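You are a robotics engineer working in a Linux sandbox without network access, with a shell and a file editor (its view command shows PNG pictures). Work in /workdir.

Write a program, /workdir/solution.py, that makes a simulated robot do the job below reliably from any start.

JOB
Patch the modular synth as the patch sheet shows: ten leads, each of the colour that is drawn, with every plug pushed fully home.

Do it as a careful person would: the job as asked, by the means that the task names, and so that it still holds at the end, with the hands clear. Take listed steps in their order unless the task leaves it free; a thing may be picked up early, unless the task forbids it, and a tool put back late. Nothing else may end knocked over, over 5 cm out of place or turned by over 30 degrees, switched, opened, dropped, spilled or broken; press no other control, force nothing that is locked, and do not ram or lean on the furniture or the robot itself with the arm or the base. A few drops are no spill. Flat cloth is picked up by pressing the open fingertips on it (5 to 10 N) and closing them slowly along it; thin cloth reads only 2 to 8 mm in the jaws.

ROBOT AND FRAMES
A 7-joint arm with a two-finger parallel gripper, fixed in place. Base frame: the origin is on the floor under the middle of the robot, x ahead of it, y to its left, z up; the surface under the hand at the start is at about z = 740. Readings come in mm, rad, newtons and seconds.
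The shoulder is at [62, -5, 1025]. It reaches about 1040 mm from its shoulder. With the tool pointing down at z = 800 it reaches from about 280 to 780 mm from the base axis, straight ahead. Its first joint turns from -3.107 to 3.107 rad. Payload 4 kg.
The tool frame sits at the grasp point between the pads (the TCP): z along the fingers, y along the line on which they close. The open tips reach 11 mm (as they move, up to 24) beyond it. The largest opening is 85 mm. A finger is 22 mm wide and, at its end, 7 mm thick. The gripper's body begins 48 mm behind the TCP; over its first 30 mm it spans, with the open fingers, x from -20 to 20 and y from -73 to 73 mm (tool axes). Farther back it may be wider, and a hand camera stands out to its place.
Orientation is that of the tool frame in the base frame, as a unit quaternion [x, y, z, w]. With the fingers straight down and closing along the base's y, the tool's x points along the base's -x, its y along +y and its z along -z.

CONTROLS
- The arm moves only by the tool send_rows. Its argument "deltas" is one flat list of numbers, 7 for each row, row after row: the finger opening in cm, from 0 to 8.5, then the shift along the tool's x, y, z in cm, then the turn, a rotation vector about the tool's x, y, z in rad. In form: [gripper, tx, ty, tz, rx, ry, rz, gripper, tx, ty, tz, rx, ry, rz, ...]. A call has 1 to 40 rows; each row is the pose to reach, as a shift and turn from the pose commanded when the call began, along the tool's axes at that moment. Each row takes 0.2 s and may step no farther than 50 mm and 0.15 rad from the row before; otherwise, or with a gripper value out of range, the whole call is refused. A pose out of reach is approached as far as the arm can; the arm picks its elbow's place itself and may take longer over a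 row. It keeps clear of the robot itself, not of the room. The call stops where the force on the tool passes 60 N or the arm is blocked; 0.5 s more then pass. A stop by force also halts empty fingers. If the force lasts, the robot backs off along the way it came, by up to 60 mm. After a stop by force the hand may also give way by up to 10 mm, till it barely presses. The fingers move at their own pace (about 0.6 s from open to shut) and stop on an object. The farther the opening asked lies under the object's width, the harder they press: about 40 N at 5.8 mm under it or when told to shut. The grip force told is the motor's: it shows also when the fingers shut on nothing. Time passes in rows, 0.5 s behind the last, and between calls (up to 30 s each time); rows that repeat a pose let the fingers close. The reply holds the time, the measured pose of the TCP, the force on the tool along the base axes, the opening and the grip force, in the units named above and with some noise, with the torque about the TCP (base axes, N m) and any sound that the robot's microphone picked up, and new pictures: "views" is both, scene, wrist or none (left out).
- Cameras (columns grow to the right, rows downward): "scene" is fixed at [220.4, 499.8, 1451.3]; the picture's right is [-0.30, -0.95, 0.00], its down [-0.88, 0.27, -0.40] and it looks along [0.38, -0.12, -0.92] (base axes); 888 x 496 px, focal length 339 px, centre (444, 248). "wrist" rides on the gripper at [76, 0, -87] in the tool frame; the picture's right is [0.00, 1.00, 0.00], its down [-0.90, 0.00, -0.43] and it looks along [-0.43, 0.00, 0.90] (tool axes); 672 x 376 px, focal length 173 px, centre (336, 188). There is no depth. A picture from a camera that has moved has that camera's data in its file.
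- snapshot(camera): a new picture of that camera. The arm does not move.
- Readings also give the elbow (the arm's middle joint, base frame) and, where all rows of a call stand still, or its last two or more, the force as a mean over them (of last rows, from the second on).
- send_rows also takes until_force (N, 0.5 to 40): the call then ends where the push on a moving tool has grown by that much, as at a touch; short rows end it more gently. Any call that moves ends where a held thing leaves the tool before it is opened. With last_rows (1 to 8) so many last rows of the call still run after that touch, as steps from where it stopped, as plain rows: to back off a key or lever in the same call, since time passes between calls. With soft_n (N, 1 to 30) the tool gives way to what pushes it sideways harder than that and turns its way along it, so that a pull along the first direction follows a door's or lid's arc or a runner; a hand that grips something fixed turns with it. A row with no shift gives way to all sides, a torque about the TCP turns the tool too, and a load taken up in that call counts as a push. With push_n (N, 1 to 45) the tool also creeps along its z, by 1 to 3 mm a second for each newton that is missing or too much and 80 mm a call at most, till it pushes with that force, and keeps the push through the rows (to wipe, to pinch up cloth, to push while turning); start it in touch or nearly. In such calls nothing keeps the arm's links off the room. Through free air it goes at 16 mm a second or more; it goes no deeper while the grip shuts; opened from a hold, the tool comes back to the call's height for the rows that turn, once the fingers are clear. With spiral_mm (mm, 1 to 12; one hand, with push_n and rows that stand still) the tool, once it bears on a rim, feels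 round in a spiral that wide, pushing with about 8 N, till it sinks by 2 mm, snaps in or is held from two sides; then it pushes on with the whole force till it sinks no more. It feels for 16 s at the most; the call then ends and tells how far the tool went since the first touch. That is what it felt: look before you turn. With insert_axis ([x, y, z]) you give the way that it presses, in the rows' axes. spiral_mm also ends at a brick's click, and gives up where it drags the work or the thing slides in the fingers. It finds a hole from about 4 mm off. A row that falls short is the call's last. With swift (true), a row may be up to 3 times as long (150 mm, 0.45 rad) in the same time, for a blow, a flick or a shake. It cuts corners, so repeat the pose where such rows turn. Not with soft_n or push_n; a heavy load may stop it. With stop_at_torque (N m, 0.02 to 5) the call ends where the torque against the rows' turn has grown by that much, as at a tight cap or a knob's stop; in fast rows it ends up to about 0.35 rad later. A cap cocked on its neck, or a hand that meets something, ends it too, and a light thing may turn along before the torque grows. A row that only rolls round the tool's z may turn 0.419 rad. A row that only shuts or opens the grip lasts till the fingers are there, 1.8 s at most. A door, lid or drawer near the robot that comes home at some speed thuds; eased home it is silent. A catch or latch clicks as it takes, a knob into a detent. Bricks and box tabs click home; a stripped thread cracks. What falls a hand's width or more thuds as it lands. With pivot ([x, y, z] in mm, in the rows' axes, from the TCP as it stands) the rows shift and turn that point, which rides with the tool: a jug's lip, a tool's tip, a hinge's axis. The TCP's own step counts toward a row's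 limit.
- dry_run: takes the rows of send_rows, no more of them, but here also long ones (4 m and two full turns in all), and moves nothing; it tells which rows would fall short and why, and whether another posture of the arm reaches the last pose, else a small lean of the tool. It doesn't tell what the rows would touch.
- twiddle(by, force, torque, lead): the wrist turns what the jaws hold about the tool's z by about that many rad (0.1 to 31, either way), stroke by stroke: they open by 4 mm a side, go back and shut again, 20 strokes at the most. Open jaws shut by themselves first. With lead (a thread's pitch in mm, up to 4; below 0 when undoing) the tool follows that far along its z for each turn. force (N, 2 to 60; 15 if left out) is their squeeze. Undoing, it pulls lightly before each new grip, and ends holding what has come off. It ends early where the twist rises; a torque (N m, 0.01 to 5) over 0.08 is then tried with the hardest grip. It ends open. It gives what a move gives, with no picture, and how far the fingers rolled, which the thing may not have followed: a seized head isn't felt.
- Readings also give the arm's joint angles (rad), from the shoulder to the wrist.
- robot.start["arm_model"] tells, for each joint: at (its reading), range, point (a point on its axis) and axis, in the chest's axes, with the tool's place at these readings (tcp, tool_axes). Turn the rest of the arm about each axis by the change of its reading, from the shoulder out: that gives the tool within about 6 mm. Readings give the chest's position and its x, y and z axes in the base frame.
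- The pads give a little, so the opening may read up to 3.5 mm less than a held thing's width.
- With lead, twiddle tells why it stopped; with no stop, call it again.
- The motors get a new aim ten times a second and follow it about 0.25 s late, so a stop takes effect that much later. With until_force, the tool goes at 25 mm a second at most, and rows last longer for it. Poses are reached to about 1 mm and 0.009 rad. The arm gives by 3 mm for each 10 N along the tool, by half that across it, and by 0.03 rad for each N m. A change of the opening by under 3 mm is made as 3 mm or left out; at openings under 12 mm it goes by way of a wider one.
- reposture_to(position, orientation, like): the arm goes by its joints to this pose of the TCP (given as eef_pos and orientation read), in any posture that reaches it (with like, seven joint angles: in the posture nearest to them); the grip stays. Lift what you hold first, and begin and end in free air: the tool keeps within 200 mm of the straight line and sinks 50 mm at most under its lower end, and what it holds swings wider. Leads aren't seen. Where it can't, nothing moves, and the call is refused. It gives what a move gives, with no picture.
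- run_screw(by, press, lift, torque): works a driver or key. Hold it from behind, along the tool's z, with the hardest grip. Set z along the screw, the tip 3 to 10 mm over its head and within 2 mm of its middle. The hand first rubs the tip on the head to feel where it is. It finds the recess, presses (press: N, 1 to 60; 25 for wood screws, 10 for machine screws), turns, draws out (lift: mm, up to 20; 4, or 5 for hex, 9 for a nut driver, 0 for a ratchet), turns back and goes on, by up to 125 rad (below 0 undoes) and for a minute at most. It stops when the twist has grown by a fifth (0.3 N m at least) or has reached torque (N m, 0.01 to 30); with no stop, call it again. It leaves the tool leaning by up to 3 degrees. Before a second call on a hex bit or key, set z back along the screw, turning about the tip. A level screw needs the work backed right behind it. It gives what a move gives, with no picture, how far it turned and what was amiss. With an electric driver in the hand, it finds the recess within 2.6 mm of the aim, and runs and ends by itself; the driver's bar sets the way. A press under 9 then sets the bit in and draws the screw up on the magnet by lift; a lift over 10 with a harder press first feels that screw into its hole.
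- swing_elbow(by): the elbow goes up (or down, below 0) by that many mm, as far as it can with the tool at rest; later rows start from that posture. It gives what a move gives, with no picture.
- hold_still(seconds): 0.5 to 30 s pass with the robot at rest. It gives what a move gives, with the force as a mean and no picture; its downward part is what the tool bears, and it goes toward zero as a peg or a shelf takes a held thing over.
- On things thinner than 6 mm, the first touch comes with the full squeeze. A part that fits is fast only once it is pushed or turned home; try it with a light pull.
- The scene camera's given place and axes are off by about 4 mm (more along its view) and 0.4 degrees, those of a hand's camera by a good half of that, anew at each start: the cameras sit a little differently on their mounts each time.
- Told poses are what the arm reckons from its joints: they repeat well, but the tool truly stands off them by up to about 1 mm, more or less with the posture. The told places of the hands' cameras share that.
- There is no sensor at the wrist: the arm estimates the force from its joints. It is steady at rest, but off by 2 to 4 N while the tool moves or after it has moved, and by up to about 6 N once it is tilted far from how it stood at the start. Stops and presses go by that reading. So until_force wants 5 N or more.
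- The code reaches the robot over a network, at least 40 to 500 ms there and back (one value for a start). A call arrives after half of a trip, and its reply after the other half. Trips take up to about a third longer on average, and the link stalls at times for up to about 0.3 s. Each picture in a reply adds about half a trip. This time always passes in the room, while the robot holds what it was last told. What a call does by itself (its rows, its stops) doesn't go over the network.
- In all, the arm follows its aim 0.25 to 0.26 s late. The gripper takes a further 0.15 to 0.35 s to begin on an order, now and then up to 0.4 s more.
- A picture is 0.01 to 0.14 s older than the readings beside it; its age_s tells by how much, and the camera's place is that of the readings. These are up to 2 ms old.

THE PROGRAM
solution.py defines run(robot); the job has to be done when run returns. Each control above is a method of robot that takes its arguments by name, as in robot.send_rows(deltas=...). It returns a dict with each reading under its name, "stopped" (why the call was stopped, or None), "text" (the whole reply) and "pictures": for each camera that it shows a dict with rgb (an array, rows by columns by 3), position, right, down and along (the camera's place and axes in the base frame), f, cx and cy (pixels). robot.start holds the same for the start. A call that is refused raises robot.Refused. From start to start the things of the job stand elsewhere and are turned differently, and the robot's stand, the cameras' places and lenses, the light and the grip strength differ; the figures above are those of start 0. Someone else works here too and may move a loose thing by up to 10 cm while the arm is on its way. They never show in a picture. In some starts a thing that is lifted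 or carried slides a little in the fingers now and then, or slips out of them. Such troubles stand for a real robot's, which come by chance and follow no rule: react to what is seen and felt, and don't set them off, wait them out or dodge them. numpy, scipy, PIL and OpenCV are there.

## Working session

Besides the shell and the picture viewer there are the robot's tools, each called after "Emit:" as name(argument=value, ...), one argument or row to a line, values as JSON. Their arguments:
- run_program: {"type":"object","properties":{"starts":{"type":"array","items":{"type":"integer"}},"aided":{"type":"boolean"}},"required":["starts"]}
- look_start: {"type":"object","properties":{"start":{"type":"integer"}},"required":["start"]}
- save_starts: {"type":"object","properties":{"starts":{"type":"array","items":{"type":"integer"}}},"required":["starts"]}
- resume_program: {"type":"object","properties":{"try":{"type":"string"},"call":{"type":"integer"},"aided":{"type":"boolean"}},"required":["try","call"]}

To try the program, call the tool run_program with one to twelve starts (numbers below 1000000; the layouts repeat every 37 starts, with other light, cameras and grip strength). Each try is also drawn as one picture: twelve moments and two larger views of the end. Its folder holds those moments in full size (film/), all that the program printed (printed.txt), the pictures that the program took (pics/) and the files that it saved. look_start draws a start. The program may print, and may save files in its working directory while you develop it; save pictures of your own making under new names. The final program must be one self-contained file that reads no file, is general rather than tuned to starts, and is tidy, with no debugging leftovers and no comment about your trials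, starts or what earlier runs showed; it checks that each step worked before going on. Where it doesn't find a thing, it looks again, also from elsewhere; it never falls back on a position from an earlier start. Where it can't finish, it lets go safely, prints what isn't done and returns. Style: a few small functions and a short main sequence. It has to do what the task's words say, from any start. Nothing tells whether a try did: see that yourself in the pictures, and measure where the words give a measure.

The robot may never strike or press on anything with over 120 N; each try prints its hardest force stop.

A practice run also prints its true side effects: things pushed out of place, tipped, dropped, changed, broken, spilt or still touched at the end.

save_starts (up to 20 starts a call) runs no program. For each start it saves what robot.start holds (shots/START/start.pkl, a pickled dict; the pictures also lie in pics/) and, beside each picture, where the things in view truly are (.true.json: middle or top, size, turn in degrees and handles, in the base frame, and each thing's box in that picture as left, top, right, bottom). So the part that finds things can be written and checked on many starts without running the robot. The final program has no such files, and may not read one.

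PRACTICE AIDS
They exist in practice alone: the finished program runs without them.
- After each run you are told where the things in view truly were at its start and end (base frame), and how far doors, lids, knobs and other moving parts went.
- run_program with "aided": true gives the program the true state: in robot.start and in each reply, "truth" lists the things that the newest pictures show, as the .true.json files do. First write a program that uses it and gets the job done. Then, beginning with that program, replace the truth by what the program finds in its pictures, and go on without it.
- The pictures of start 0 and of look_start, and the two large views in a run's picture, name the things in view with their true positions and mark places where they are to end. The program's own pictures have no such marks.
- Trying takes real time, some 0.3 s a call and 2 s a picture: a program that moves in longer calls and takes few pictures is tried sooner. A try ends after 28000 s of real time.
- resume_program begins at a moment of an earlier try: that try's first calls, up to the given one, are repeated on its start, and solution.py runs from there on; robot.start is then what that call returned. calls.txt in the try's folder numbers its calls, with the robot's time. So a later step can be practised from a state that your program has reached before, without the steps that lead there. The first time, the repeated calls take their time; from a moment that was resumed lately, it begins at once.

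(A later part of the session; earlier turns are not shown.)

```bash
cd /workdir && wc -l src/*.py && cat src/10_head.py src/20_geo.py src/30_arm.py
```

```text
   47 src/10_head.py
  116 src/20_geo.py
  140 src/30_arm.py
   96 src/40_synth.py
  114 src/50_plugs.py
   29 src/55_cords.py
  195 src/60_plan.py
  152 src/70_moves.py
  118 src/80_job.py
 1007 total
"""Patch the modular synth: ten leads, each plug found by eye, picked up and pushed home.

Lengths are in mm and angles in rad. The work frame has its origin on the table under the middle
of the lower jack row, x towards the back, y to the left and z up. A hand pose is
(x, y, z, yaw, roll, tilt): at yaw 0 the hand camera is on the far side, and tilt swings the
fingertips towards the camera's side.
"""
import itertools

import cv2
import numpy as np
from scipy.optimize import least_squares
from scipy.spatial import KDTree
from scipy.spatial.transform import Rotation

deg = np.radians
UP = np.array([0.0, 0.0, 1.0])

# The synth: its panel slopes by 45 degrees and has two rows of twelve jacks.
TABLE_Z, JACK_Z, JACK_PITCH, ROW_PITCH = 740.0, 51.5, 30.0, 42.0
ACROSS = np.array([0.0, -1.0, 0.0])
SLOPE = np.array([1.0, 0.0, 1.0]) / np.sqrt(2)
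NORMAL = np.array([-1.0, 0.0, 1.0]) / np.sqrt(2)
LOWER, UPPER = 0, 1
JACKS = [(row, column) for row in (LOWER, UPPER) for column in range(12)]
MODULE_TINTS = [(190, 194, 197), (226, 202, 135), (160, 195, 195), (226, 180, 150), (185, 205, 145), (200, 180, 200)]


# A plug, measured from the middle of its body: the pin's tip, the body's front and its profile.
TIP, HALF_BODY, PLUG_RADIUS = 26.5, 12.5, 5.5
LEAD_LENGTH = 306
PROFILE = [(10, 5.5), (5, 5.5), (0, 5.5), (-5, 5.5), (-10, 5.5), (-16, 3.8), (-20, 3.0), (-23, 2.2)]
LEAD_TINTS = {"red": (1.3, 0.58, 0.55), "yellow": (1.35, 1.12, 0.3), "green": (0.5, 1.05, 0.6), "blue": (0.46, 0.68, 1.27), "white": (1.4, 1.4, 1.4)}

# The hand as balls (x, y, z, radius) in the tool frame, its fingertips' corners, and its openings for a plug.
HAND_BALLS = np.array([(x, side * y, z, r) for side in (-1, 1) for x, y, z, r in [
    (-11, 14, 24, -2), (11, 14, 24, -2), (0, 6, 8, 11), (0, 9, -10, 13), (0, 26, -36, 20), (0, 42, -62, 27), (45, 22, -153, 30)]]
    + [(83, 0, -101, 21), (-42, 0, -94, 24)] + [(0, 0, -z, 42 + z / 30) for z in range(100, 311, 42)], float)
FINGERTIPS = list(itertools.product((-11, 11), (0,), (24,)))
OPEN, NARROW = 22.0, 16.0

# How far the hand leans back over a plug's cord as it takes it, in degrees; the least that clears the panel.
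SLANTS, LEAST_SLANT = (48, 42, 36, 24, 12, 0), 34

# Places (x, y) from which the table is surveyed, a height that clears all cords, and lanes (y) for waiting leads.
LOOKOUTS, HIGH = [(-90, 250), (-190, 120), (-120, 0), (-190, -120), (-110, -260), (-70, -420)], 215
LANES = (-560, -515, -470, -425, -380)

# ---------------------------------------------------------------- geometry

def unit(v):
    return v / np.linalg.norm(v, axis=-1, keepdims=True)


def wrap(angle):
    return (angle + np.pi) % (2 * np.pi) - np.pi


def rigid(rotation, shift):
    T = np.zeros((*np.shape(shift)[:-1], 4, 4))
    T[..., :3, :3], T[..., :3, 3], T[..., 3, 3] = rotation, shift, 1
    return T


def upright(x, y, z, yaw):
    return rigid(Rotation.from_euler("z", yaw).as_matrix(), (x, y, z))


def apply(T, points):
    return np.asarray(points, float) @ T[:3, :3].T + T[:3, 3]


def matrix(pose):
    return rigid(Rotation.from_euler("ZXY", pose[..., 3:] * (1, 1, -1)).as_matrix() * [1, -1, -1], pose[..., :3])


def carried(poses, points):
    """Where points of the tool frame are at each of the poses."""
    frames = matrix(np.atleast_2d(poses))
    return frames[:, None, :3, 3] + np.asarray(points, float) @ frames[:, :3, :3].transpose(0, 2, 1)


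def pose_deg(x, y, z, yaw=0, tilt=0):
    return np.array([x, y, z, deg(yaw), 0, deg(tilt)])


def pose_of(T, yaw_near=0.0):
    yaw, roll, tilt = Rotation.from_matrix(T[:3, :3] * [1, -1, -1]).as_euler("ZXY")
    return np.r_[T[:3, 3], yaw_near + wrap(yaw - yaw_near), roll, -tilt]


def shifted(pose, by):
    return np.r_[pose[:3] + by, pose[3:]]


def between(poses, step=40.0, turn=0.13):
    """The poses on straight lines through the given ones, without the first."""
    out = []
    for a, b in zip(poses, poses[1:]):
        n = int(np.ceil(max(np.linalg.norm((b - a)[:3]) / step, np.abs(b - a)[3:].sum() / turn / 1.1, 1e-9)))
        out.extend(np.linspace(a, b, n + 1)[1:])
    return out


def obstacles(points):
    return KDTree(np.vstack([np.reshape(points, (-1, 3)), 1e4 * UP]))


def on_panel(across, up, out=0.0):
    across, up, out = (np.asarray(v, float)[..., None] for v in (across, up, out))
    return JACK_Z * UP + across * ACROSS + up * SLOPE + out * NORMAL


def jack_at(jack, out=0.0):
    return on_panel((jack[1] - 5.5) * JACK_PITCH, jack[0] * ROW_PITCH, out)


def synth_gap(points):
    """How far points are from the synth's case, roughly; negative inside."""
    x, y, z = np.moveaxis(points, -1, 0)
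    return np.max([(points - JACK_Z * UP) @ NORMAL, np.abs(y) - 192, -21 - x, x - 115, z - 127], 0)


# ---------------------------------------------------------------- pictures

class View:
    """A picture with its camera's place: told (base frame) and place (work frame, corrected)."""

    def __init__(self, picture):
        self.rgb = np.asarray(picture["rgb"])
        self.f, self.centre = picture["f"], np.array([picture["cx"], picture["cy"]]) - 0.5
        axes = np.column_stack([picture["right"], picture["down"], picture["along"]])
        self.told = self.place = rigid(axes, picture["position"])
        self.grey, self.paints = np.full(3, 120.0), {}

    def settle(self, work, mount):
        self.place = np.linalg.inv(work) @ self.told @ mount
        return self

    def pixels(self, points):
        seen = (points - self.place[:3, 3]) @ self.place[:3, :3]
        return seen[..., :2] / np.maximum(seen[..., 2:], 1e-3) * self.f + self.centre

    def past_fingers(self, pixels, room=0.0):
        u, v = np.moveaxis(pixels - self.centre, -1, 0)
        u, v = (np.abs(u) - room) / self.f, (v + room) / self.f
        return (v < 0.13) | (u > 0.25 + 1.6 * np.maximum(v - 0.25, 0))

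    def shows(self, point, margin=20.0):
        """Whether the hand camera sees all around this point, past the fingers and the synth."""
        eye = self.place[:3, 3]
        if (point - eye) @ self.place[:3, 2] < 40 or synth_gap(np.linspace(eye, point, 30)[:-3]).min() < 0:
            return False
        pixel, room = self.pixels(point), margin * self.f / np.linalg.norm(point - eye)
        return np.all((pixel > room) & (pixel < 2 * self.centre - room)) and self.past_fingers(pixel, room)

    def sample(self, image, points):
        """The image's values where these points are seen; zero outside the picture."""
        flat = np.clip(self.pixels(points), -9, 9999).reshape(-1, 2).astype(np.float32)
        padded = np.pad(flat, ((0, -len(flat) % 512), (0, 0))).reshape(-1, 512, 2)
        values = cv2.remap(image, padded, None, cv2.INTER_LINEAR).reshape(-1, *image.shape[2:])
        return values[:len(flat)].reshape(*points.shape[:-1], *image.shape[2:])

# ---------------------------------------------------------------- the arm

class Trouble(Exception):
    """A step that did not work out; the caller may try it in another way."""


class Joints:
    """The arm's kinematics, to foresee the postures that straight moves lead to."""

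    def __init__(self, start):
        model, chest = start["arm_model"], np.array(start["chest position"])
        self.at, self.limits = np.array(model["at"]), np.array(model["range"]).T
        self.points, self.axes = np.array(model["point"]) + chest, np.array(model["axis"])
        self.tool = rigid(np.array(model["tool_axes"]).T, model["tcp"] + chest)
        self.cross = np.cross(np.eye(3), self.axes[:, None])

    def forward(self, q):
        """For many postures at once: the tool's frame, and the joints' places and axes."""
        d = (q - self.at).T[..., None, None]
        R, t, points, axes = np.tile(np.eye(3), (len(q), 1, 1)), 0, [], []
        for angle, cross, point, axis in zip(d, self.cross, self.points, self.axes):
            points.append(R @ point + t)
            axes.append(R @ axis)
            R = R @ (np.eye(3) + np.sin(angle) * cross + (1 - np.cos(angle)) * (cross @ cross))
            t = points[-1] - R @ point
        return rigid(R, t) @ self.tool, np.stack(points, 1), np.stack(axes, 1)

    def towards(self, q, goals):
        """The postures after the least joint motion towards the goals, their joints' places and their misses."""
        for _ in range(3):
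            T, points, axes = self.forward(q)
            error = np.hstack([(goals - T)[:, :3, 3] / 1000, 0.15 * np.cross(T[:, :3, :3], goals[:, :3, :3], axis=1).sum(2)])
            J = np.dstack([np.cross(axes, T[:, None, :3, 3] - points) / 1000, 0.3 * axes])
            q = np.clip(q + (J @ np.linalg.solve(J.transpose(0, 2, 1) @ J + 3e-4 * np.eye(6), error[..., None]))[..., 0], *self.limits)
        return q, points, 1000 * np.linalg.norm(error, axis=1)


def elbow_aside(shoulder, elbow, wrist):
    """How far the elbow is out of the upright plane through shoulder and wrist."""
    return np.abs((unit(np.cross(wrist - shoulder, UP)) * (elbow - shoulder)).sum(-1))


class Arm:
    """Moves the hand through poses of the work frame, takes pictures and knows what is in its way."""

    def __init__(self, robot):
        self.robot, self.joints = robot, Joints(robot.start)
        self.work, self.mount, self.opening, self.grey = np.eye(4), np.eye(4), 85.0, None
        self.plugs = self.cords = obstacles([])
        self.sounds, self.yaw = [], 0.0
        self.read(robot.start)
        self.aim = self.told

    def read(self, reply):
        self.reply, self.q = reply, np.array(reply["joint angles"])
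        self.told = rigid(Rotation.from_quat(reply["orientation"]).as_matrix(), reply["eef_pos"])
        self.width = reply["grip_width"]
        self.sounds.append(str(reply.get("heard")))
        if reply.get("heard"): log("HEARD", reply["heard"])  #DEV

    @property
    def hand(self):
        return np.linalg.inv(self.work) @ self.told

    @property
    def shoulder(self):
        return apply(np.linalg.inv(self.work), self.joints.points[1])

    @property
    def lean(self):
        return elbow_aside(self.joints.points[1], np.array(self.reply["elbow"]), apply(self.told, (0, 0, -310)))

    def bearing(self, place):
        return np.arctan2(*(place[:3] - self.shoulder)[1::-1])

    @property
    def pose(self):
        return pose_of(np.linalg.inv(self.work) @ self.aim, self.yaw)

    @property
    def force(self):
        return self.work[:3, :3].T @ self.reply.get("mean force", self.reply["ft_force"])

    def deltas(self, poses):
        rows, turn = [], np.zeros(3)
        for pose in poses:
            step = np.linalg.inv(self.aim) @ self.work @ matrix(pose)
            short = Rotation.from_matrix(step[:3, :3]).as_rotvec()
            turn = short - 2 * np.pi * unit(short) if short @ turn < -4 else short
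            rows += [self.opening / 10, *step[:3, 3] / 10, *turn]
        return [float(value) for value in rows]

    def reaches(self, poses):
        """Whether the arm can follow straight moves through the poses."""
        path = between([self.pose, *poses], 60.0, 0.25) or [self.pose]
        reply = self.robot.dry_run(deltas=self.deltas(path[::-1][::len(path) // 40 + 1][::-1]))
        if "would fall short" in reply: log("dry", reply["would fall short"].split("(", 1)[-1][:70], len(path), self.q)  #DEV
        return "would fall short" not in reply

    def rows(self, poses, look=False, **options):
        """One call through these poses. True if nothing stopped it."""
        self.read(self.robot.send_rows(deltas=self.deltas(poses), views="wrist" if look else "none", **options))
        goal = self.work @ matrix(poses[-1])
        miss = np.linalg.inv(goal) @ self.told
        off = np.linalg.norm(miss[:3, 3]) > 14 or Rotation.from_matrix(miss[:3, :3]).magnitude() > 0.06
        arrived = not (self.reply["stopped"] or off)
        self.aim, self.yaw = goal if arrived else self.told, poses[-1][3]
        return arrived

    def go(self, *poses, opening=None, step=40.0, look=False):
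        """Moves through the poses in free air; with look, returns the hand camera's view."""
        self.opening = self.opening if opening is None else opening
        path = between([self.pose, *poses], step) or [self.pose]
        while path:
            if self.lean > 150:
                log("swing", self.lean, self.q)  #DEV
                self.read(self.robot.swing_elbow(by=300))
                log("swung", self.lean, self.q)  #DEV
            n = min(len(path), 12)
            if not self.rows(path[:n], look and n == len(path)):
                log(self.reply["text"].split("elbow")[1][:200].replace("\n", " "))  #DEV
                raise Trouble(f"the move fell short ({self.reply['stopped']})")
            path = path[n:]
        return self.view() if look else None

    def view(self):
        view = View(self.reply["pictures"]["wrist"]).settle(self.work, self.mount)
        view.grey = self.grey
        return view

    def unwind(self):
        """Sets the elbow up and the wrist the usual way round, where the hand stands in line with the forearm."""
        x, y, _ = self.reply["eef_pos"]
        try:
            self.read(self.robot.reposture_to(position=self.reply["eef_pos"], orientation=self.reply["orientation"],
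                                              like=[float(np.arctan2(y, x)), 0.1, 0, 2.1, 0, 0.25, 0]))
        except self.robot.Refused:
            log("unwind refused")  #DEV
            return
        self.aim = self.told
```

```bash
cd /workdir && cat src/40_synth.py src/50_plugs.py src/55_cords.py
```

```text
# ---------------------------------------------------------------- finding the synth

def tones(rgb):
    """Brightness and two colour differences, as logarithms."""
    r, g, b = np.moveaxis(np.log(np.asarray(rgb, np.float32) + 12), -1, 0)
    return np.stack([0.12 * (r + g + b), r - g, b - g], -1)


def panel_pattern():
    """Points on the synth's front and the tones that they show, without their mean."""
    spots = [(60 * m - 150 + a, up, MODULE_TINTS[m]) for m in range(6) for a in (-20, 0, 20) for up in (-12, 24, 50)]
    spots += [(a, up, (45, 48, 42)) for a in range(-150, 151, 30) for up in (-30, 113)]
    spots += [(a, up, (115, 75, 45)) for a in (-186, 186) for up in (0, 40, 80)]
    across, up, colours = zip(*spots)
    pattern = tones(colours) - tones(colours).mean(0)
    return on_panel(across, up), pattern / np.linalg.norm(pattern)


def spot_synth(views):
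    """The work frame, to a few mm, at which the panel's pattern best fits views of the base frame."""
    points, pattern = panel_pattern()
    images = [cv2.GaussianBlur(tones(view.rgb), (0, 0), 1.2) for view in views]

    def best_at(places, yaw):
        spread, score = apply(upright(0, 0, TABLE_Z, yaw), points) + np.pad(places, ((0, 0), (0, 1)))[:, None], 0
        for view, image in zip(views, images):
            seen = view.sample(image, spread)
            seen -= seen.mean(1, keepdims=True)
            score = score + np.maximum((seen * pattern).sum((1, 2)) / (np.linalg.norm(seen, axis=(1, 2)) + 0.2), 0) ** 2
        return score.max(), *places[score.argmax()], yaw

    grid = np.mgrid[-200:900:16, -800:900:16].reshape(2, -1).T
    grid = grid[np.hypot(*grid.T) < 900]
    rough = sorted(best_at(grid[grid @ [np.cos(yaw), np.sin(yaw)] > 350], yaw) for yaw in deg(np.arange(-90, 91, 5)))
    near = np.mgrid[-14:15:2, -14:15:2].reshape(2, -1).T
    score, x, y, yaw = max(best_at(near + (x, y), yaw + turn) for _, x, y, yaw in rough[-4:] for turn in deg(np.arange(-4, 5)))
    return upright(x, y, TABLE_Z, yaw) if score > 0.4 else None


def align_jacks(views):
    """The small shift and turn of the work frame that lays the jack rows on dark spots."""
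    shifts = np.mgrid[-28:28.1:1.5, -16:16.1:1.5, 0:1].reshape(3, -1).T
    greys = [np.log(view.rgb.astype(np.float32).mean(2) + 12) for view in views]
    spots = [np.clip(cv2.GaussianBlur(grey, (0, 0), 5) - cv2.GaussianBlur(grey, (0, 0), 1.5), 0, 0.5) for grey in greys]
    tried = []
    for yaw in deg(np.arange(-5, 5.1, 0.5)):
        points = apply(upright(0, 0, 0, yaw), [jack_at(jack) for jack in JACKS]) + shifts[:, None]
        score = sum(np.sqrt(view.sample(image, points)).sum(1) for view, image in zip(views, spots))
        tried.append((score.max(), *shifts[score.argmax()], yaw))
    return upright(*max(tried)[1:])


def jack_marks(view, reach):
    """(jack, pixel) for the empty jacks that the view shows within reach of where they should be."""
    grid = np.arange(-reach - 7, reach + 7.01, 0.25)
    across, up = np.meshgrid(grid, grid)
    radius = np.hypot(*np.mgrid[-6:6.01:0.25, -6:6.01:0.25])
    hole, rim = ((radius < 2.2) / np.sum(radius < 2.2), (radius > 5) * (radius < 6) / np.sum((radius > 5) * (radius < 6)))
    grey, marks = view.rgb.astype(np.float32).mean(2), []
    for jack in JACKS:
        patch = view.sample(grey, jack_at(jack) + across[..., None] * ACROSS + up[..., None] * SLOPE)
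        contrast = cv2.filter2D(patch, -1, rim - hole) * (np.hypot(across, up) <= reach)
        i, j = np.unravel_index(contrast.argmax(), patch.shape)
        spot = patch[i - 24:i + 25, j - 24:j + 25]
        if contrast[i, j] <= 0 or spot.shape != radius.shape:
            continue
        around, darkest = spot[rim > 0], spot[hole > 0].min()
        if around.min() < 0.78 * around.mean() or darkest > 0.8 * around.mean() or around.mean() < 0.6 * np.percentile(grey, 90):
            continue
        weight = np.maximum(darkest + 0.4 * (around.mean() - darkest) - spot, 0) * (radius < 4)
        a, b = ((weight * g[i - 24:i + 25, j - 24:j + 25]).sum() / weight.sum() for g in (across, up))
        marks.append((jack, view.pixels(jack_at(jack) + a * ACROSS + b * SLOPE)))
    return marks


def fit_synth(views, start, mount, slack):
    """The work frame and the hand camera's mount that fit the empty jacks seen, or None."""
    def frames(x):
        return start @ upright(*x[:4]), mount @ rigid(Rotation.from_rotvec(x[7:]).as_matrix(), x[4:7])

    def misses(x):
        off = [view.settle(*frames(x)).pixels(points) - pixels for view, points, pixels in seen]
        return np.r_[np.concatenate(off).ravel(), np.r_[x[2] / 0.7, x[4:7] / 2, x[7:] / 0.004] / slack]

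    x = np.zeros(10)
    for reach in (6.0, 3.0, 1.5):
        found = [(view, jack_marks(view.settle(*frames(x)), reach)) for view in views]
        seen = [(view, np.array([jack_at(j) for j, _ in marks]), np.array([p for _, p in marks])) for view, marks in found if marks]
        if sum(len(points) for _, points, _ in seen) < 6:
            return None
        fit = least_squares(misses, x, loss="soft_l1", f_scale=0.3)
        x = fit.x
    log("fit", x.round(3)[:4 if slack < 1 else 10] * ([1, 1, 1, 165] if slack < 1 else 1), len(fit.fun) // 2 - 3, np.median(np.abs(fit.fun[:-7])).round(2))  #DEV
    return frames(x) if np.median(np.abs(fit.fun[:-7])) < 0.5 else None


# ---------------------------------------------------------------- finding plugs

def paint(view, colour):
    """How much each pixel looks like the colour of a lead, from 0 to about 1."""
    if colour not in view.paints:
        rgb = cv2.GaussianBlur(view.rgb.astype(np.float32), (0, 0), 0.6) / view.grey.astype(np.float32)
        level = rgb.mean(2)
        chroma = (rgb - level[..., None]) / (level[..., None] + 0.15)
        strength = np.linalg.norm(chroma, axis=2)
        if colour == "white":
            ground = cv2.medianBlur(np.clip(level * 90, 1, 255).astype(np.uint8), 35) / np.float32(90)
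            amount = np.clip((level / np.maximum(ground, 0.6) - 1.02) / 0.22, 0, 1) * np.clip(2.5 - strength / 0.08, 0, 1)
        else:
            hue = np.array(LEAD_TINTS[colour], np.float32) - np.mean(LEAD_TINTS[colour])
            hue = hue / (np.mean(LEAD_TINTS[colour]) + 0.15)
            along = chroma @ unit(hue)
            aside = np.sqrt(np.maximum(strength ** 2 - along ** 2, 0))
            amount = np.clip((along - 4 * np.maximum(aside - 0.04 - 0.16 * along, 0)) / np.linalg.norm(hue), 0, 1.1)
        view.paints[colour] = amount.astype(np.float32)
    return view.paints[colour]


def outline():
    """Points just in and just outside a plug's outline, as factors of five vectors, and their weights."""
    edges = [(u, r, 0, 0, 1) for u, r in PROFILE] + [(HALF_BODY, r, np.sqrt(30 - r * r), 1, 0) for r in (2.8, 3.4, 4.0)]
    points = np.array([(1, u, side * (r + out * gap * across), bulge, out * gap * ahead, -out)
                       for u, r, bulge, ahead, across in edges
                       for side in (-1, 1) for gap in (0.8, 1.9, 3.0) for out in (-1, 1) if r - gap * across > 0], np.float32)
    return points[:, :5].T.copy(), 2 * points[:, 5] / len(points)


def likeness(view, colour, middles, axes, shape=outline()):
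    """How well plugs with these middles and axes fit the view: about 0.7 at best."""
    middles, axes = (middles - view.place[:3, 3]) @ view.place[:3, :3], axes @ view.place[:3, :3]
    sight = unit(middles)
    facing = (axes * sight).sum(1, keepdims=True)
    ahead = unit(axes - facing * sight)
    vectors = np.stack([middles, axes, np.cross(ahead, sight), np.abs(facing) * ahead, ahead]).T.astype(np.float32)
    x, y, z = vectors @ shape[0]
    scale = np.float32(view.f) / np.maximum(z, 1)
    seen = cv2.remap(paint(view, colour), x * scale + np.float32(view.centre[0]), y * scale + np.float32(view.centre[1]), cv2.INTER_LINEAR)
    return seen @ shape[1]


def heading(yaw, pitch=0.0):
    return np.stack([np.cos(yaw) * np.cos(pitch), np.sin(yaw) * np.cos(pitch), -np.sin(pitch) + 0 * yaw], -1)


def resting_height(pitch):
    dip = np.sin(pitch)
    return np.maximum(PLUG_RADIUS * np.cos(pitch) + HALF_BODY * np.abs(dip), 1.7 + TIP * dip)


def climb(score, crowd, spread, rounds=14):
    """The best of a crowd of guesses after some rounds of ever smaller changes, and its score."""
    rng = np.random.default_rng(0)
    for k in range(rounds):
        best = crowd[np.argsort(-score(crowd))[:max(4, 24 - 3 * k)]]
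        children = best[rng.integers(len(best), size=200)] + rng.normal(size=(200, len(spread))) * spread * 0.8 ** k
        crowd = np.vstack([best, best.mean(0), children])
    scores = score(crowd)
    return crowd[scores.argmax()], scores.max()


def fit_plug(views, colour, seed, eye):
    """The plug (x, y, z, yaw, pitch) near the sight line from eye to seed, and how well it fits."""
    def score(plugs):
        lift = plugs[:, 2] - resting_height(plugs[:, 4])
        fits = np.sort([likeness(view, colour, plugs[:, :3], heading(*plugs[:, 3:].T)) for view in views], 0)
        fit = np.average(fits, 0, [0.25 if len(views) > 2 else 1] + [1] * (len(views) - 1))
        return fit - 0.002 * np.sqrt(np.abs(lift) + 1) - 0.02 * np.maximum(-1 - lift, 0) - 0.04 * plugs[:, 4] ** 2

    rng, n = np.random.default_rng(1), 900
    rise = 45 * rng.random(n) ** 4 * (len(views) > 1)
    places = seed + np.outer(rise, (eye - seed) / (eye - seed)[2]) + rng.normal(size=(n, 3)) * (2.5, 2.5, 0)
    crowd = np.column_stack([places, rng.uniform(-np.pi, np.pi, n), rng.normal(size=n) * rise / 60])
    found = climb(score, crowd, np.array([2, 2, 1.5, 0.15, 0.12]), 8)[0]
    flipped = np.r_[found[:3] - 4 * heading(*found[3:]), found[3] + np.pi, -found[4]]
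    return max((climb(score, plug[None], np.array([2, 2, 1.5, 0.1, 0.12])) for plug in (found, flipped)), key=lambda pair: pair[1])


def on_synth(points, margin=0.0):
    return (np.abs(points[..., 1]) < 192 + margin) & (points[..., 0] > -21 - margin)


def blobs(view, colour):
    """Places just over the table at which the view shows something shaped like a plug."""
    grid = np.moveaxis(np.mgrid[-330:200:2, -660:440:2, 6:7][..., 0], 0, -1).astype(float)
    image = view.sample(paint(view, colour), grid)
    blob = cv2.GaussianBlur(image, (0, 0), 2) - cv2.GaussianBlur(image, (0, 0), 8)
    peaks = (blob == cv2.dilate(blob, np.ones((7, 7)))) & (blob > 0.17) & ~on_synth(grid)
    nudges = np.mgrid[-2:3:2, -2:3:2, 0:1, 0:2 * np.pi:np.pi / 12].reshape(4, -1).T
    return [place for place in grid[peaks] if view.shows(place)
            and likeness(view, colour, place + nudges[:, :3], heading(nudges[:, 3])).max() > 0.33]


def find_plugs(views, colour, near=None, within=np.inf):
    """The loose plugs of one colour that the views agree on, best fit first."""
    found = []
    for view in views:
        for seed in blobs(view, colour):
            known = any(np.linalg.norm(view.pixels(plug[:3]) - view.pixels(seed)) < 6 for plug in found)
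            if known or near is not None and np.linalg.norm(seed - near[:3]) > within:
                continue
            witnesses = sorted((other for other in views if other.shows(seed)), key=lambda other: np.linalg.norm(other.place[:3, 3] - seed))
            plug, fit = fit_plug(witnesses[:4], colour, seed, view.place[:3, 3])
            if fit > 0.3 and not on_synth(plug[:3]):
                found.append(np.r_[plug, fit])
    plugs = []
    for plug in sorted(found, key=lambda plug: -plug[5]):
        if all(np.linalg.norm(plug[:3] - other[:3]) > 10 for other in plugs):
            plugs.append(plug)
    return plugs


def strands(view, colour):
    """The thin lines of a colour in the view, and where the fingers do not hide them."""
    if (colour, "thin") not in view.paints:
        thin = cv2.GaussianBlur(cv2.morphologyEx(paint(view, colour), cv2.MORPH_TOPHAT, np.ones((19, 19))), (0, 0), 1.0)
        free = view.past_fingers(np.dstack(np.indices(thin.shape)[::-1]))
        view.paints[colour, "thin"] = np.dstack([np.sqrt(np.clip(thin, 0, 0.7)), free]).astype(np.float32)
    return view.paints[colour, "thin"]


def trace_cord(views, colour, jack, length):
    """Points along the cord that leaves a filled jack: the smooth line that the views best agree on."""
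    rng = np.random.default_rng(0)
    paths, scores = jack_at(jack, (24, 30))[None], np.zeros(1)
    for _ in range(length // 6):
        parents = rng.integers(len(paths), size=3000)
        before = unit(paths[parents, -1] - paths[parents, -2])
        after = unit(before + 0.22 * rng.normal(size=before.shape))
        points = paths[parents, -1] + 6 * after
        seen, free = np.moveaxis([view.sample(strands(view, colour), points) for view in views], -1, 0)
        weights = free / [np.linalg.norm(points - view.place[:3, 3], axis=1) for view in views]
        agreement = ((weights * seen).sum(0) / (weights.sum(0) + 0.002)) ** 2
        gains = scores[parents] + agreement - 0.5 * (1 - (before * after).sum(1)) - (points[:, 2] < 0)
        order = np.argsort(-gains)
        distinct = np.unique(np.round(points[order] / 1.5) @ (1, 1e3, 1e6), return_index=True)[1]
        best = order[np.sort(distinct)[:200]]
        paths, scores = np.concatenate([paths[parents[best]], points[best, None]], 1), gains[best]
    return paths[0]
```

```bash
cd /workdir && cat src/60_plan.py
```

```text
# ---------------------------------------------------------------- planning

def room_gap(points):
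    """How far points are from the table, the synth with its knobs, the sheet and the walls."""
    x, y, z = np.moveaxis(points, -1, 0)
    up, out = (points - JACK_Z * UP) @ SLOPE, (points - JACK_Z * UP) @ NORMAL
    knobs = np.max([out - 16, np.abs(up - 76) - 9, np.abs(y) - 175], 0)
    sheet = np.max([0.87 * (65 - x) + 0.5 * z, 110 - x, np.abs(y) - 250, z - 360], 0)
    return np.min([z, synth_gap(points), knobs, sheet, 375 - y, 320 - x], 0)


def is_free(arm, poses):
    """Whether at all these poses the hand is clear and the wrist neither too near the shoulder nor too far."""
    balls, radii = carried(poses, HAND_BALLS[:, :3]), HAND_BALLS[:, 3]
    reach = np.linalg.norm(carried(poses, [(0, 0, -310)]) - arm.shoulder, axis=2)
    return (np.all((reach > 248) & (reach < 735)) and np.all(room_gap(balls) > radii)
            and np.all(arm.plugs.query(balls, distance_upper_bound=70)[0] > radii + PLUG_RADIUS))


def brushing(arm, poses):
    """How deep the hand would reach into cords in the air; the fingers, which can hook them, count most."""
    gaps = arm.cords.query(carried(poses, HAND_BALLS[:, :3]), distance_upper_bound=70)[0] - HAND_BALLS[:, 3]
    return (np.maximum(10 - gaps, 0) * np.where(HAND_BALLS[:, 2] > -40, 1, 0.12)).sum()


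def strains(arm, paths):
    """For each path, how awkward the postures along it would be; infinite where the arm fails or meets the room."""
    paths = [[arm.pose, *between([arm.pose, *path], 45.0, 0.16)] for path in paths]
    q, to_work, total = np.tile(arm.q, (len(paths), 1)), np.linalg.inv(arm.work), 0
    for step in range(max(map(len, paths))):
        q, joints, miss = arm.joints.towards(q, arm.work @ matrix(np.array([path[min(step, len(path) - 1)] for path in paths])))
        shoulder, elbow, wrist = apply(to_work, joints[:, [1, 3, 5]]).transpose(1, 0, 2)
        strain = 3 * np.maximum(elbow_aside(shoulder, elbow, wrist) - 70, 0) + 400 * np.maximum(np.abs(q[:, 4]) - 1.7, 0)
        clear = room_gap(np.linspace(elbow, wrist, 4)).min(0) > 50
        total = total + np.where((miss < 10) & (clear | (step < 2)), strain, np.inf) / 30
    return total + strain


def rank(arm, paths, tether=None):
    """(cost, path) for the few best of the paths that are clear, by length, cords brushed and postures."""
    priced, here = {}, arm.pose
    for path in paths:
        poses = np.array([here, *between([here, *path], 20.0, 0.2)])
        slack = tether is None or np.linalg.norm(poses[:, :3] - tether, axis=1).max() < max(250, np.linalg.norm(here[:3] - tether) + 5)
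        if slack and is_free(arm, poses[min(2, len(poses) - 1):]):
            length = np.linalg.norm(np.diff(poses, axis=0) * (1, 1, 1, 100, 100, 100), axis=1).sum()
            priced[round(length + 8 * brushing(arm, poses))] = path
    costs = [cost for cost in sorted(priced) if cost < min(priced) + 500][:40]
    totals = costs + strains(arm, [priced[cost] for cost in costs]) if costs else []
    return [(totals[k], priced[costs[k]]) for k in np.argsort(totals)[:3] if totals[k] < np.inf]


def routes(arm, *ends, heights=(70, 130, 170, HIGH, 260), tether=None):
    """The best ways up, across and down to the ends."""
    def gate(pose, top, style, front):
        turn = np.r_[pose[3], pose[4:] * style] if style is not None else np.r_[arm.bearing(pose), 0, abs(pose[5])]
        x = min(pose[0], front)
        return [np.r_[x, pose[1:3], turn]] * int(x < pose[0]) + [np.r_[x, pose[1], max(top, pose[2] - 40), turn]]

    choices = itertools.product(heights, (1, 0.5, 0, None), (np.inf, -175), (np.inf, -175))
    ways = [[]] + [gate(arm.pose, top, style, out) + gate(ends[0], top, style, back)[::-1] for top, style, out, back in choices]
    return rank(arm, [way + list(ends) for way in ways], tether) if is_free(arm, ends) else []


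def first_in_reach(arm, ranked):
    return next((path for _, path in ranked if arm.reaches(path)), None)


def best_option(arm, options, **limits):
    """Of options (cost, thing, ends), the thing and the way to its ends that are cheapest together, or None."""
    best = (np.inf, None)
    for cost, thing, ends in sorted(options, key=lambda option: option[0])[:20]:
        if cost + 1 < best[0]:
            ranked = [(total, path) for total, path in routes(arm, *ends, **limits)[:2] if cost + total / 300 < best[0]]
            path = first_in_reach(arm, ranked)
            best = (cost + ranked[0][0] / 300, (thing, path)) if path else best
    return best[1]


def turned_round(plug):
    return np.r_[plug[:3], plug[3] + np.pi, -plug[4], plug[5:]]


def clutter(views, points):
    """How surely leads lie at each of the points, from 0 to 1."""
    seen = [np.where(view.past_fingers(view.pixels(points)), np.max([view.sample(paint(view, colour), points) for colour in LEAD_TINTS], 0), 1)
            for view in views]
    return np.clip(np.min(seen, 0) * 2.5 - 0.5, 0, 1)


def grasp_pose(plug, yaw, tilt):
    """The hand pose that takes a plug by the back half of its body, as deep as the table allows."""
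    pose = np.array([0, 0, 0, yaw, 0, tilt])
    turn, lean = matrix(pose)[:3, :3], np.clip((tilt + plug[4]) / deg(35), 0, 1)
    pose = shifted(pose, plug[:3] - 6.5 * lean * heading(*plug[3:5]) - turn @ (-5 * lean, 0, 18))
    return shifted(pose, max(0.5 - apply(matrix(pose), FINGERTIPS)[:, 2].min(), 0) * UP)


def hover(grasp):
    """The pose from which a grasp is looked at and entered."""
    return shifted(grasp, 14 * UP - 55 * matrix(grasp)[:3, 2])


def orbit(pose, plug, angle):
    """The pose swung round the level line through a plug."""
    turn = Rotation.from_rotvec(angle * heading(pose[3])).as_matrix()
    return pose_of(rigid(turn, plug[:3] - turn @ plug[:3]) @ matrix(pose), pose[3])


def crowding(views, grasp, opening):
    """How much of other leads lies where the fingers would come down or close."""
    grid = np.mgrid[-12:11:3, 8.5:opening / 2 + 7.6:1.5, 0:1].reshape(3, -1).T
    x, y, _ = apply(matrix(grasp), (-4, 0, 20))
    return clutter(views, apply(upright(x, y, 6, grasp[3]), np.vstack([grid, grid * (1, -1, 1)]))).sum() / 12


def plan_grasp(arm, plugs, views):
    """The best grasp within reach on one of the plugs, those on the left first: (plug, opening), and the way down."""
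    options = []
    for plug, backwards, slant, skew in itertools.product(plugs, (False, True), SLANTS, (0, 10, -10, 20, -20)):
        taken, bearing = turned_round(plug) if backwards else plug, arm.bearing(plug)
        yaw = bearing + wrap(taken[3] + deg(skew) - bearing)
        grasp = grasp_pose(taken, yaw, deg(slant) - taken[4] * (not backwards))
        way_in = [hover(grasp), shifted(grasp, 14 * UP), grasp]
        if abs(yaw - bearing) < deg(150) and is_free(arm, way_in):
            cost = 6 + abs(slant - 12) / 24 + backwards if backwards or slant < LEAST_SLANT else (48 - slant) / 12
            crowd, opening = min((crowding(views, grasp, opening) + 0.3 * (opening < OPEN), opening) for opening in (OPEN, NARROW))
            cost += (skew / 12) ** 2 + 2 * crowd + brushing(arm, between([way_in[0], *way_in], 20.0)) / 10 - plug[1] / 25
            options.append((cost, (plug, opening), way_in))
    plan = best_option(arm, options)
    if not plan:
        raise Trouble("no way to take the plug")
    return plan


def seat(held, jack, out, aside=(0.0, 0.0)):
    """The hand pose that holds the plug straight over a jack, its tip this far out."""
    middle, axis = held
    turn = matrix(np.array([0, 0, 0, 0, 0, np.arctan2(axis[2], axis[0]) - np.pi / 4]))[:3, :3]
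    turn = Rotation.from_rotvec(np.cross(NORMAL, turn @ axis)).as_matrix() @ turn
    return pose_of(rigid(turn, jack_at(jack, out) + aside[0] * ACROSS + aside[1] * SLOPE - turn @ (middle + TIP * axis)))


def lay_pose(arm, held, spot):
    """The hand pose that lays the held plug flat on the table at the spot (x, y, z, yaw, pitch)."""
    middle, axis = held
    yaw = arm.bearing(spot) + wrap(spot[3] + np.pi * (axis[0] < 0) - arm.bearing(spot))
    pose = np.array([0, 0, 0, yaw, 0, np.arctan(axis[2] / axis[0])])
    pose = shifted(pose, spot[:3] - apply(matrix(pose), middle))
    return shifted(pose, max(0.5 - apply(matrix(pose), FINGERTIPS)[:, 2].min(), 0) * UP)


def plan_laying(arm, held, views, tether):
    """The way to a free spot at which the held plug can be laid down and then taken at a slant."""
    here, options = apply(arm.hand, held[0]), []
    footprint = np.mgrid[-24:25:4, -16:17:4, 0:1].reshape(3, -1).T
    for x, y, yaw in itertools.product(range(-180, -50, 20), here[1] + np.arange(-120, 121, 20), deg(np.arange(-120, 106, 15))):
        spot = np.array([x, y, PLUG_RADIUS, yaw, 0])
        laid, slanted = lay_pose(arm, held, spot), grasp_pose(spot, yaw, deg(48))
        ends = [shifted(laid, 14 * UP), laid, hover(laid)]
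        if (tether is None or np.linalg.norm(spot[:3] - tether) < 230) and is_free(arm, ends + [slanted, hover(slanted)]):
            cost = np.linalg.norm(spot[:2] - here[:2]) / 80 + abs(laid[3] - arm.pose[3]) + brushing(arm, ends + [slanted]) / 10
            options.append((cost + 6 * clutter(views, apply(upright(x, y, 3, yaw), footprint)).mean(), spot, ends))
    plan = best_option(arm, options, heights=(50, 90, 130, 180), tether=tether)
    if not plan:
        raise Trouble("no place to lay the plug down")
    return plan[1][:-1]


def plan_ferry(arm, held, lane):
    """The way that lifts a lead clear of the table and lays it out along a lane, or None."""
    def aloft(x, y, reach):
        place = np.array([x, y, 365.0])
        tilt = np.arcsin(np.clip((np.linalg.norm((place - arm.shoulder)[:2]) - reach) / 310, 0, 0.8))
        return np.r_[place, arm.bearing(place), 0, tilt]

    backwards, paths = held[1][0] < 0, []
    for reach, far, yaw in itertools.product((330, 400, 470), (80, 40), deg([-15, -35])):
        laid = lay_pose(arm, held, np.array([far - 260 * backwards, lane, PLUG_RADIUS, yaw + np.pi * backwards, 0]))
        across = [aloft(-165, y, reach) for y in np.linspace(arm.pose[1], lane, 4)]
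        paths.append(across[:4 - backwards] + [aloft(far, lane, reach)] * int(backwards) + [shifted(laid, 20 * UP), laid, hover(laid)])
    path = first_in_reach(arm, rank(arm, paths))
    return path and path[:-1]


def plan_carry(arm, held, jack, tether):
    """The way to just over a jack: low along the table to the lower row, from above to the upper row."""
    over = seat(held, jack, 45 if jack[0] == LOWER else 25)
    for lead_in in ([(-50, -35, 10), (-25, -10, 5)] if jack[0] == LOWER else [(-10, 0, 55), (-20, 0, 25), (-30, 0, 10)]):
        path = first_in_reach(arm, routes(arm, shifted(over, lead_in), over, seat(held, jack, 6), seat(held, jack, -14),
                                          heights=(80, 110, 150, 185), tether=tether))
        if path:
            return path[:-1]
    raise Trouble("no way to the jack")
```

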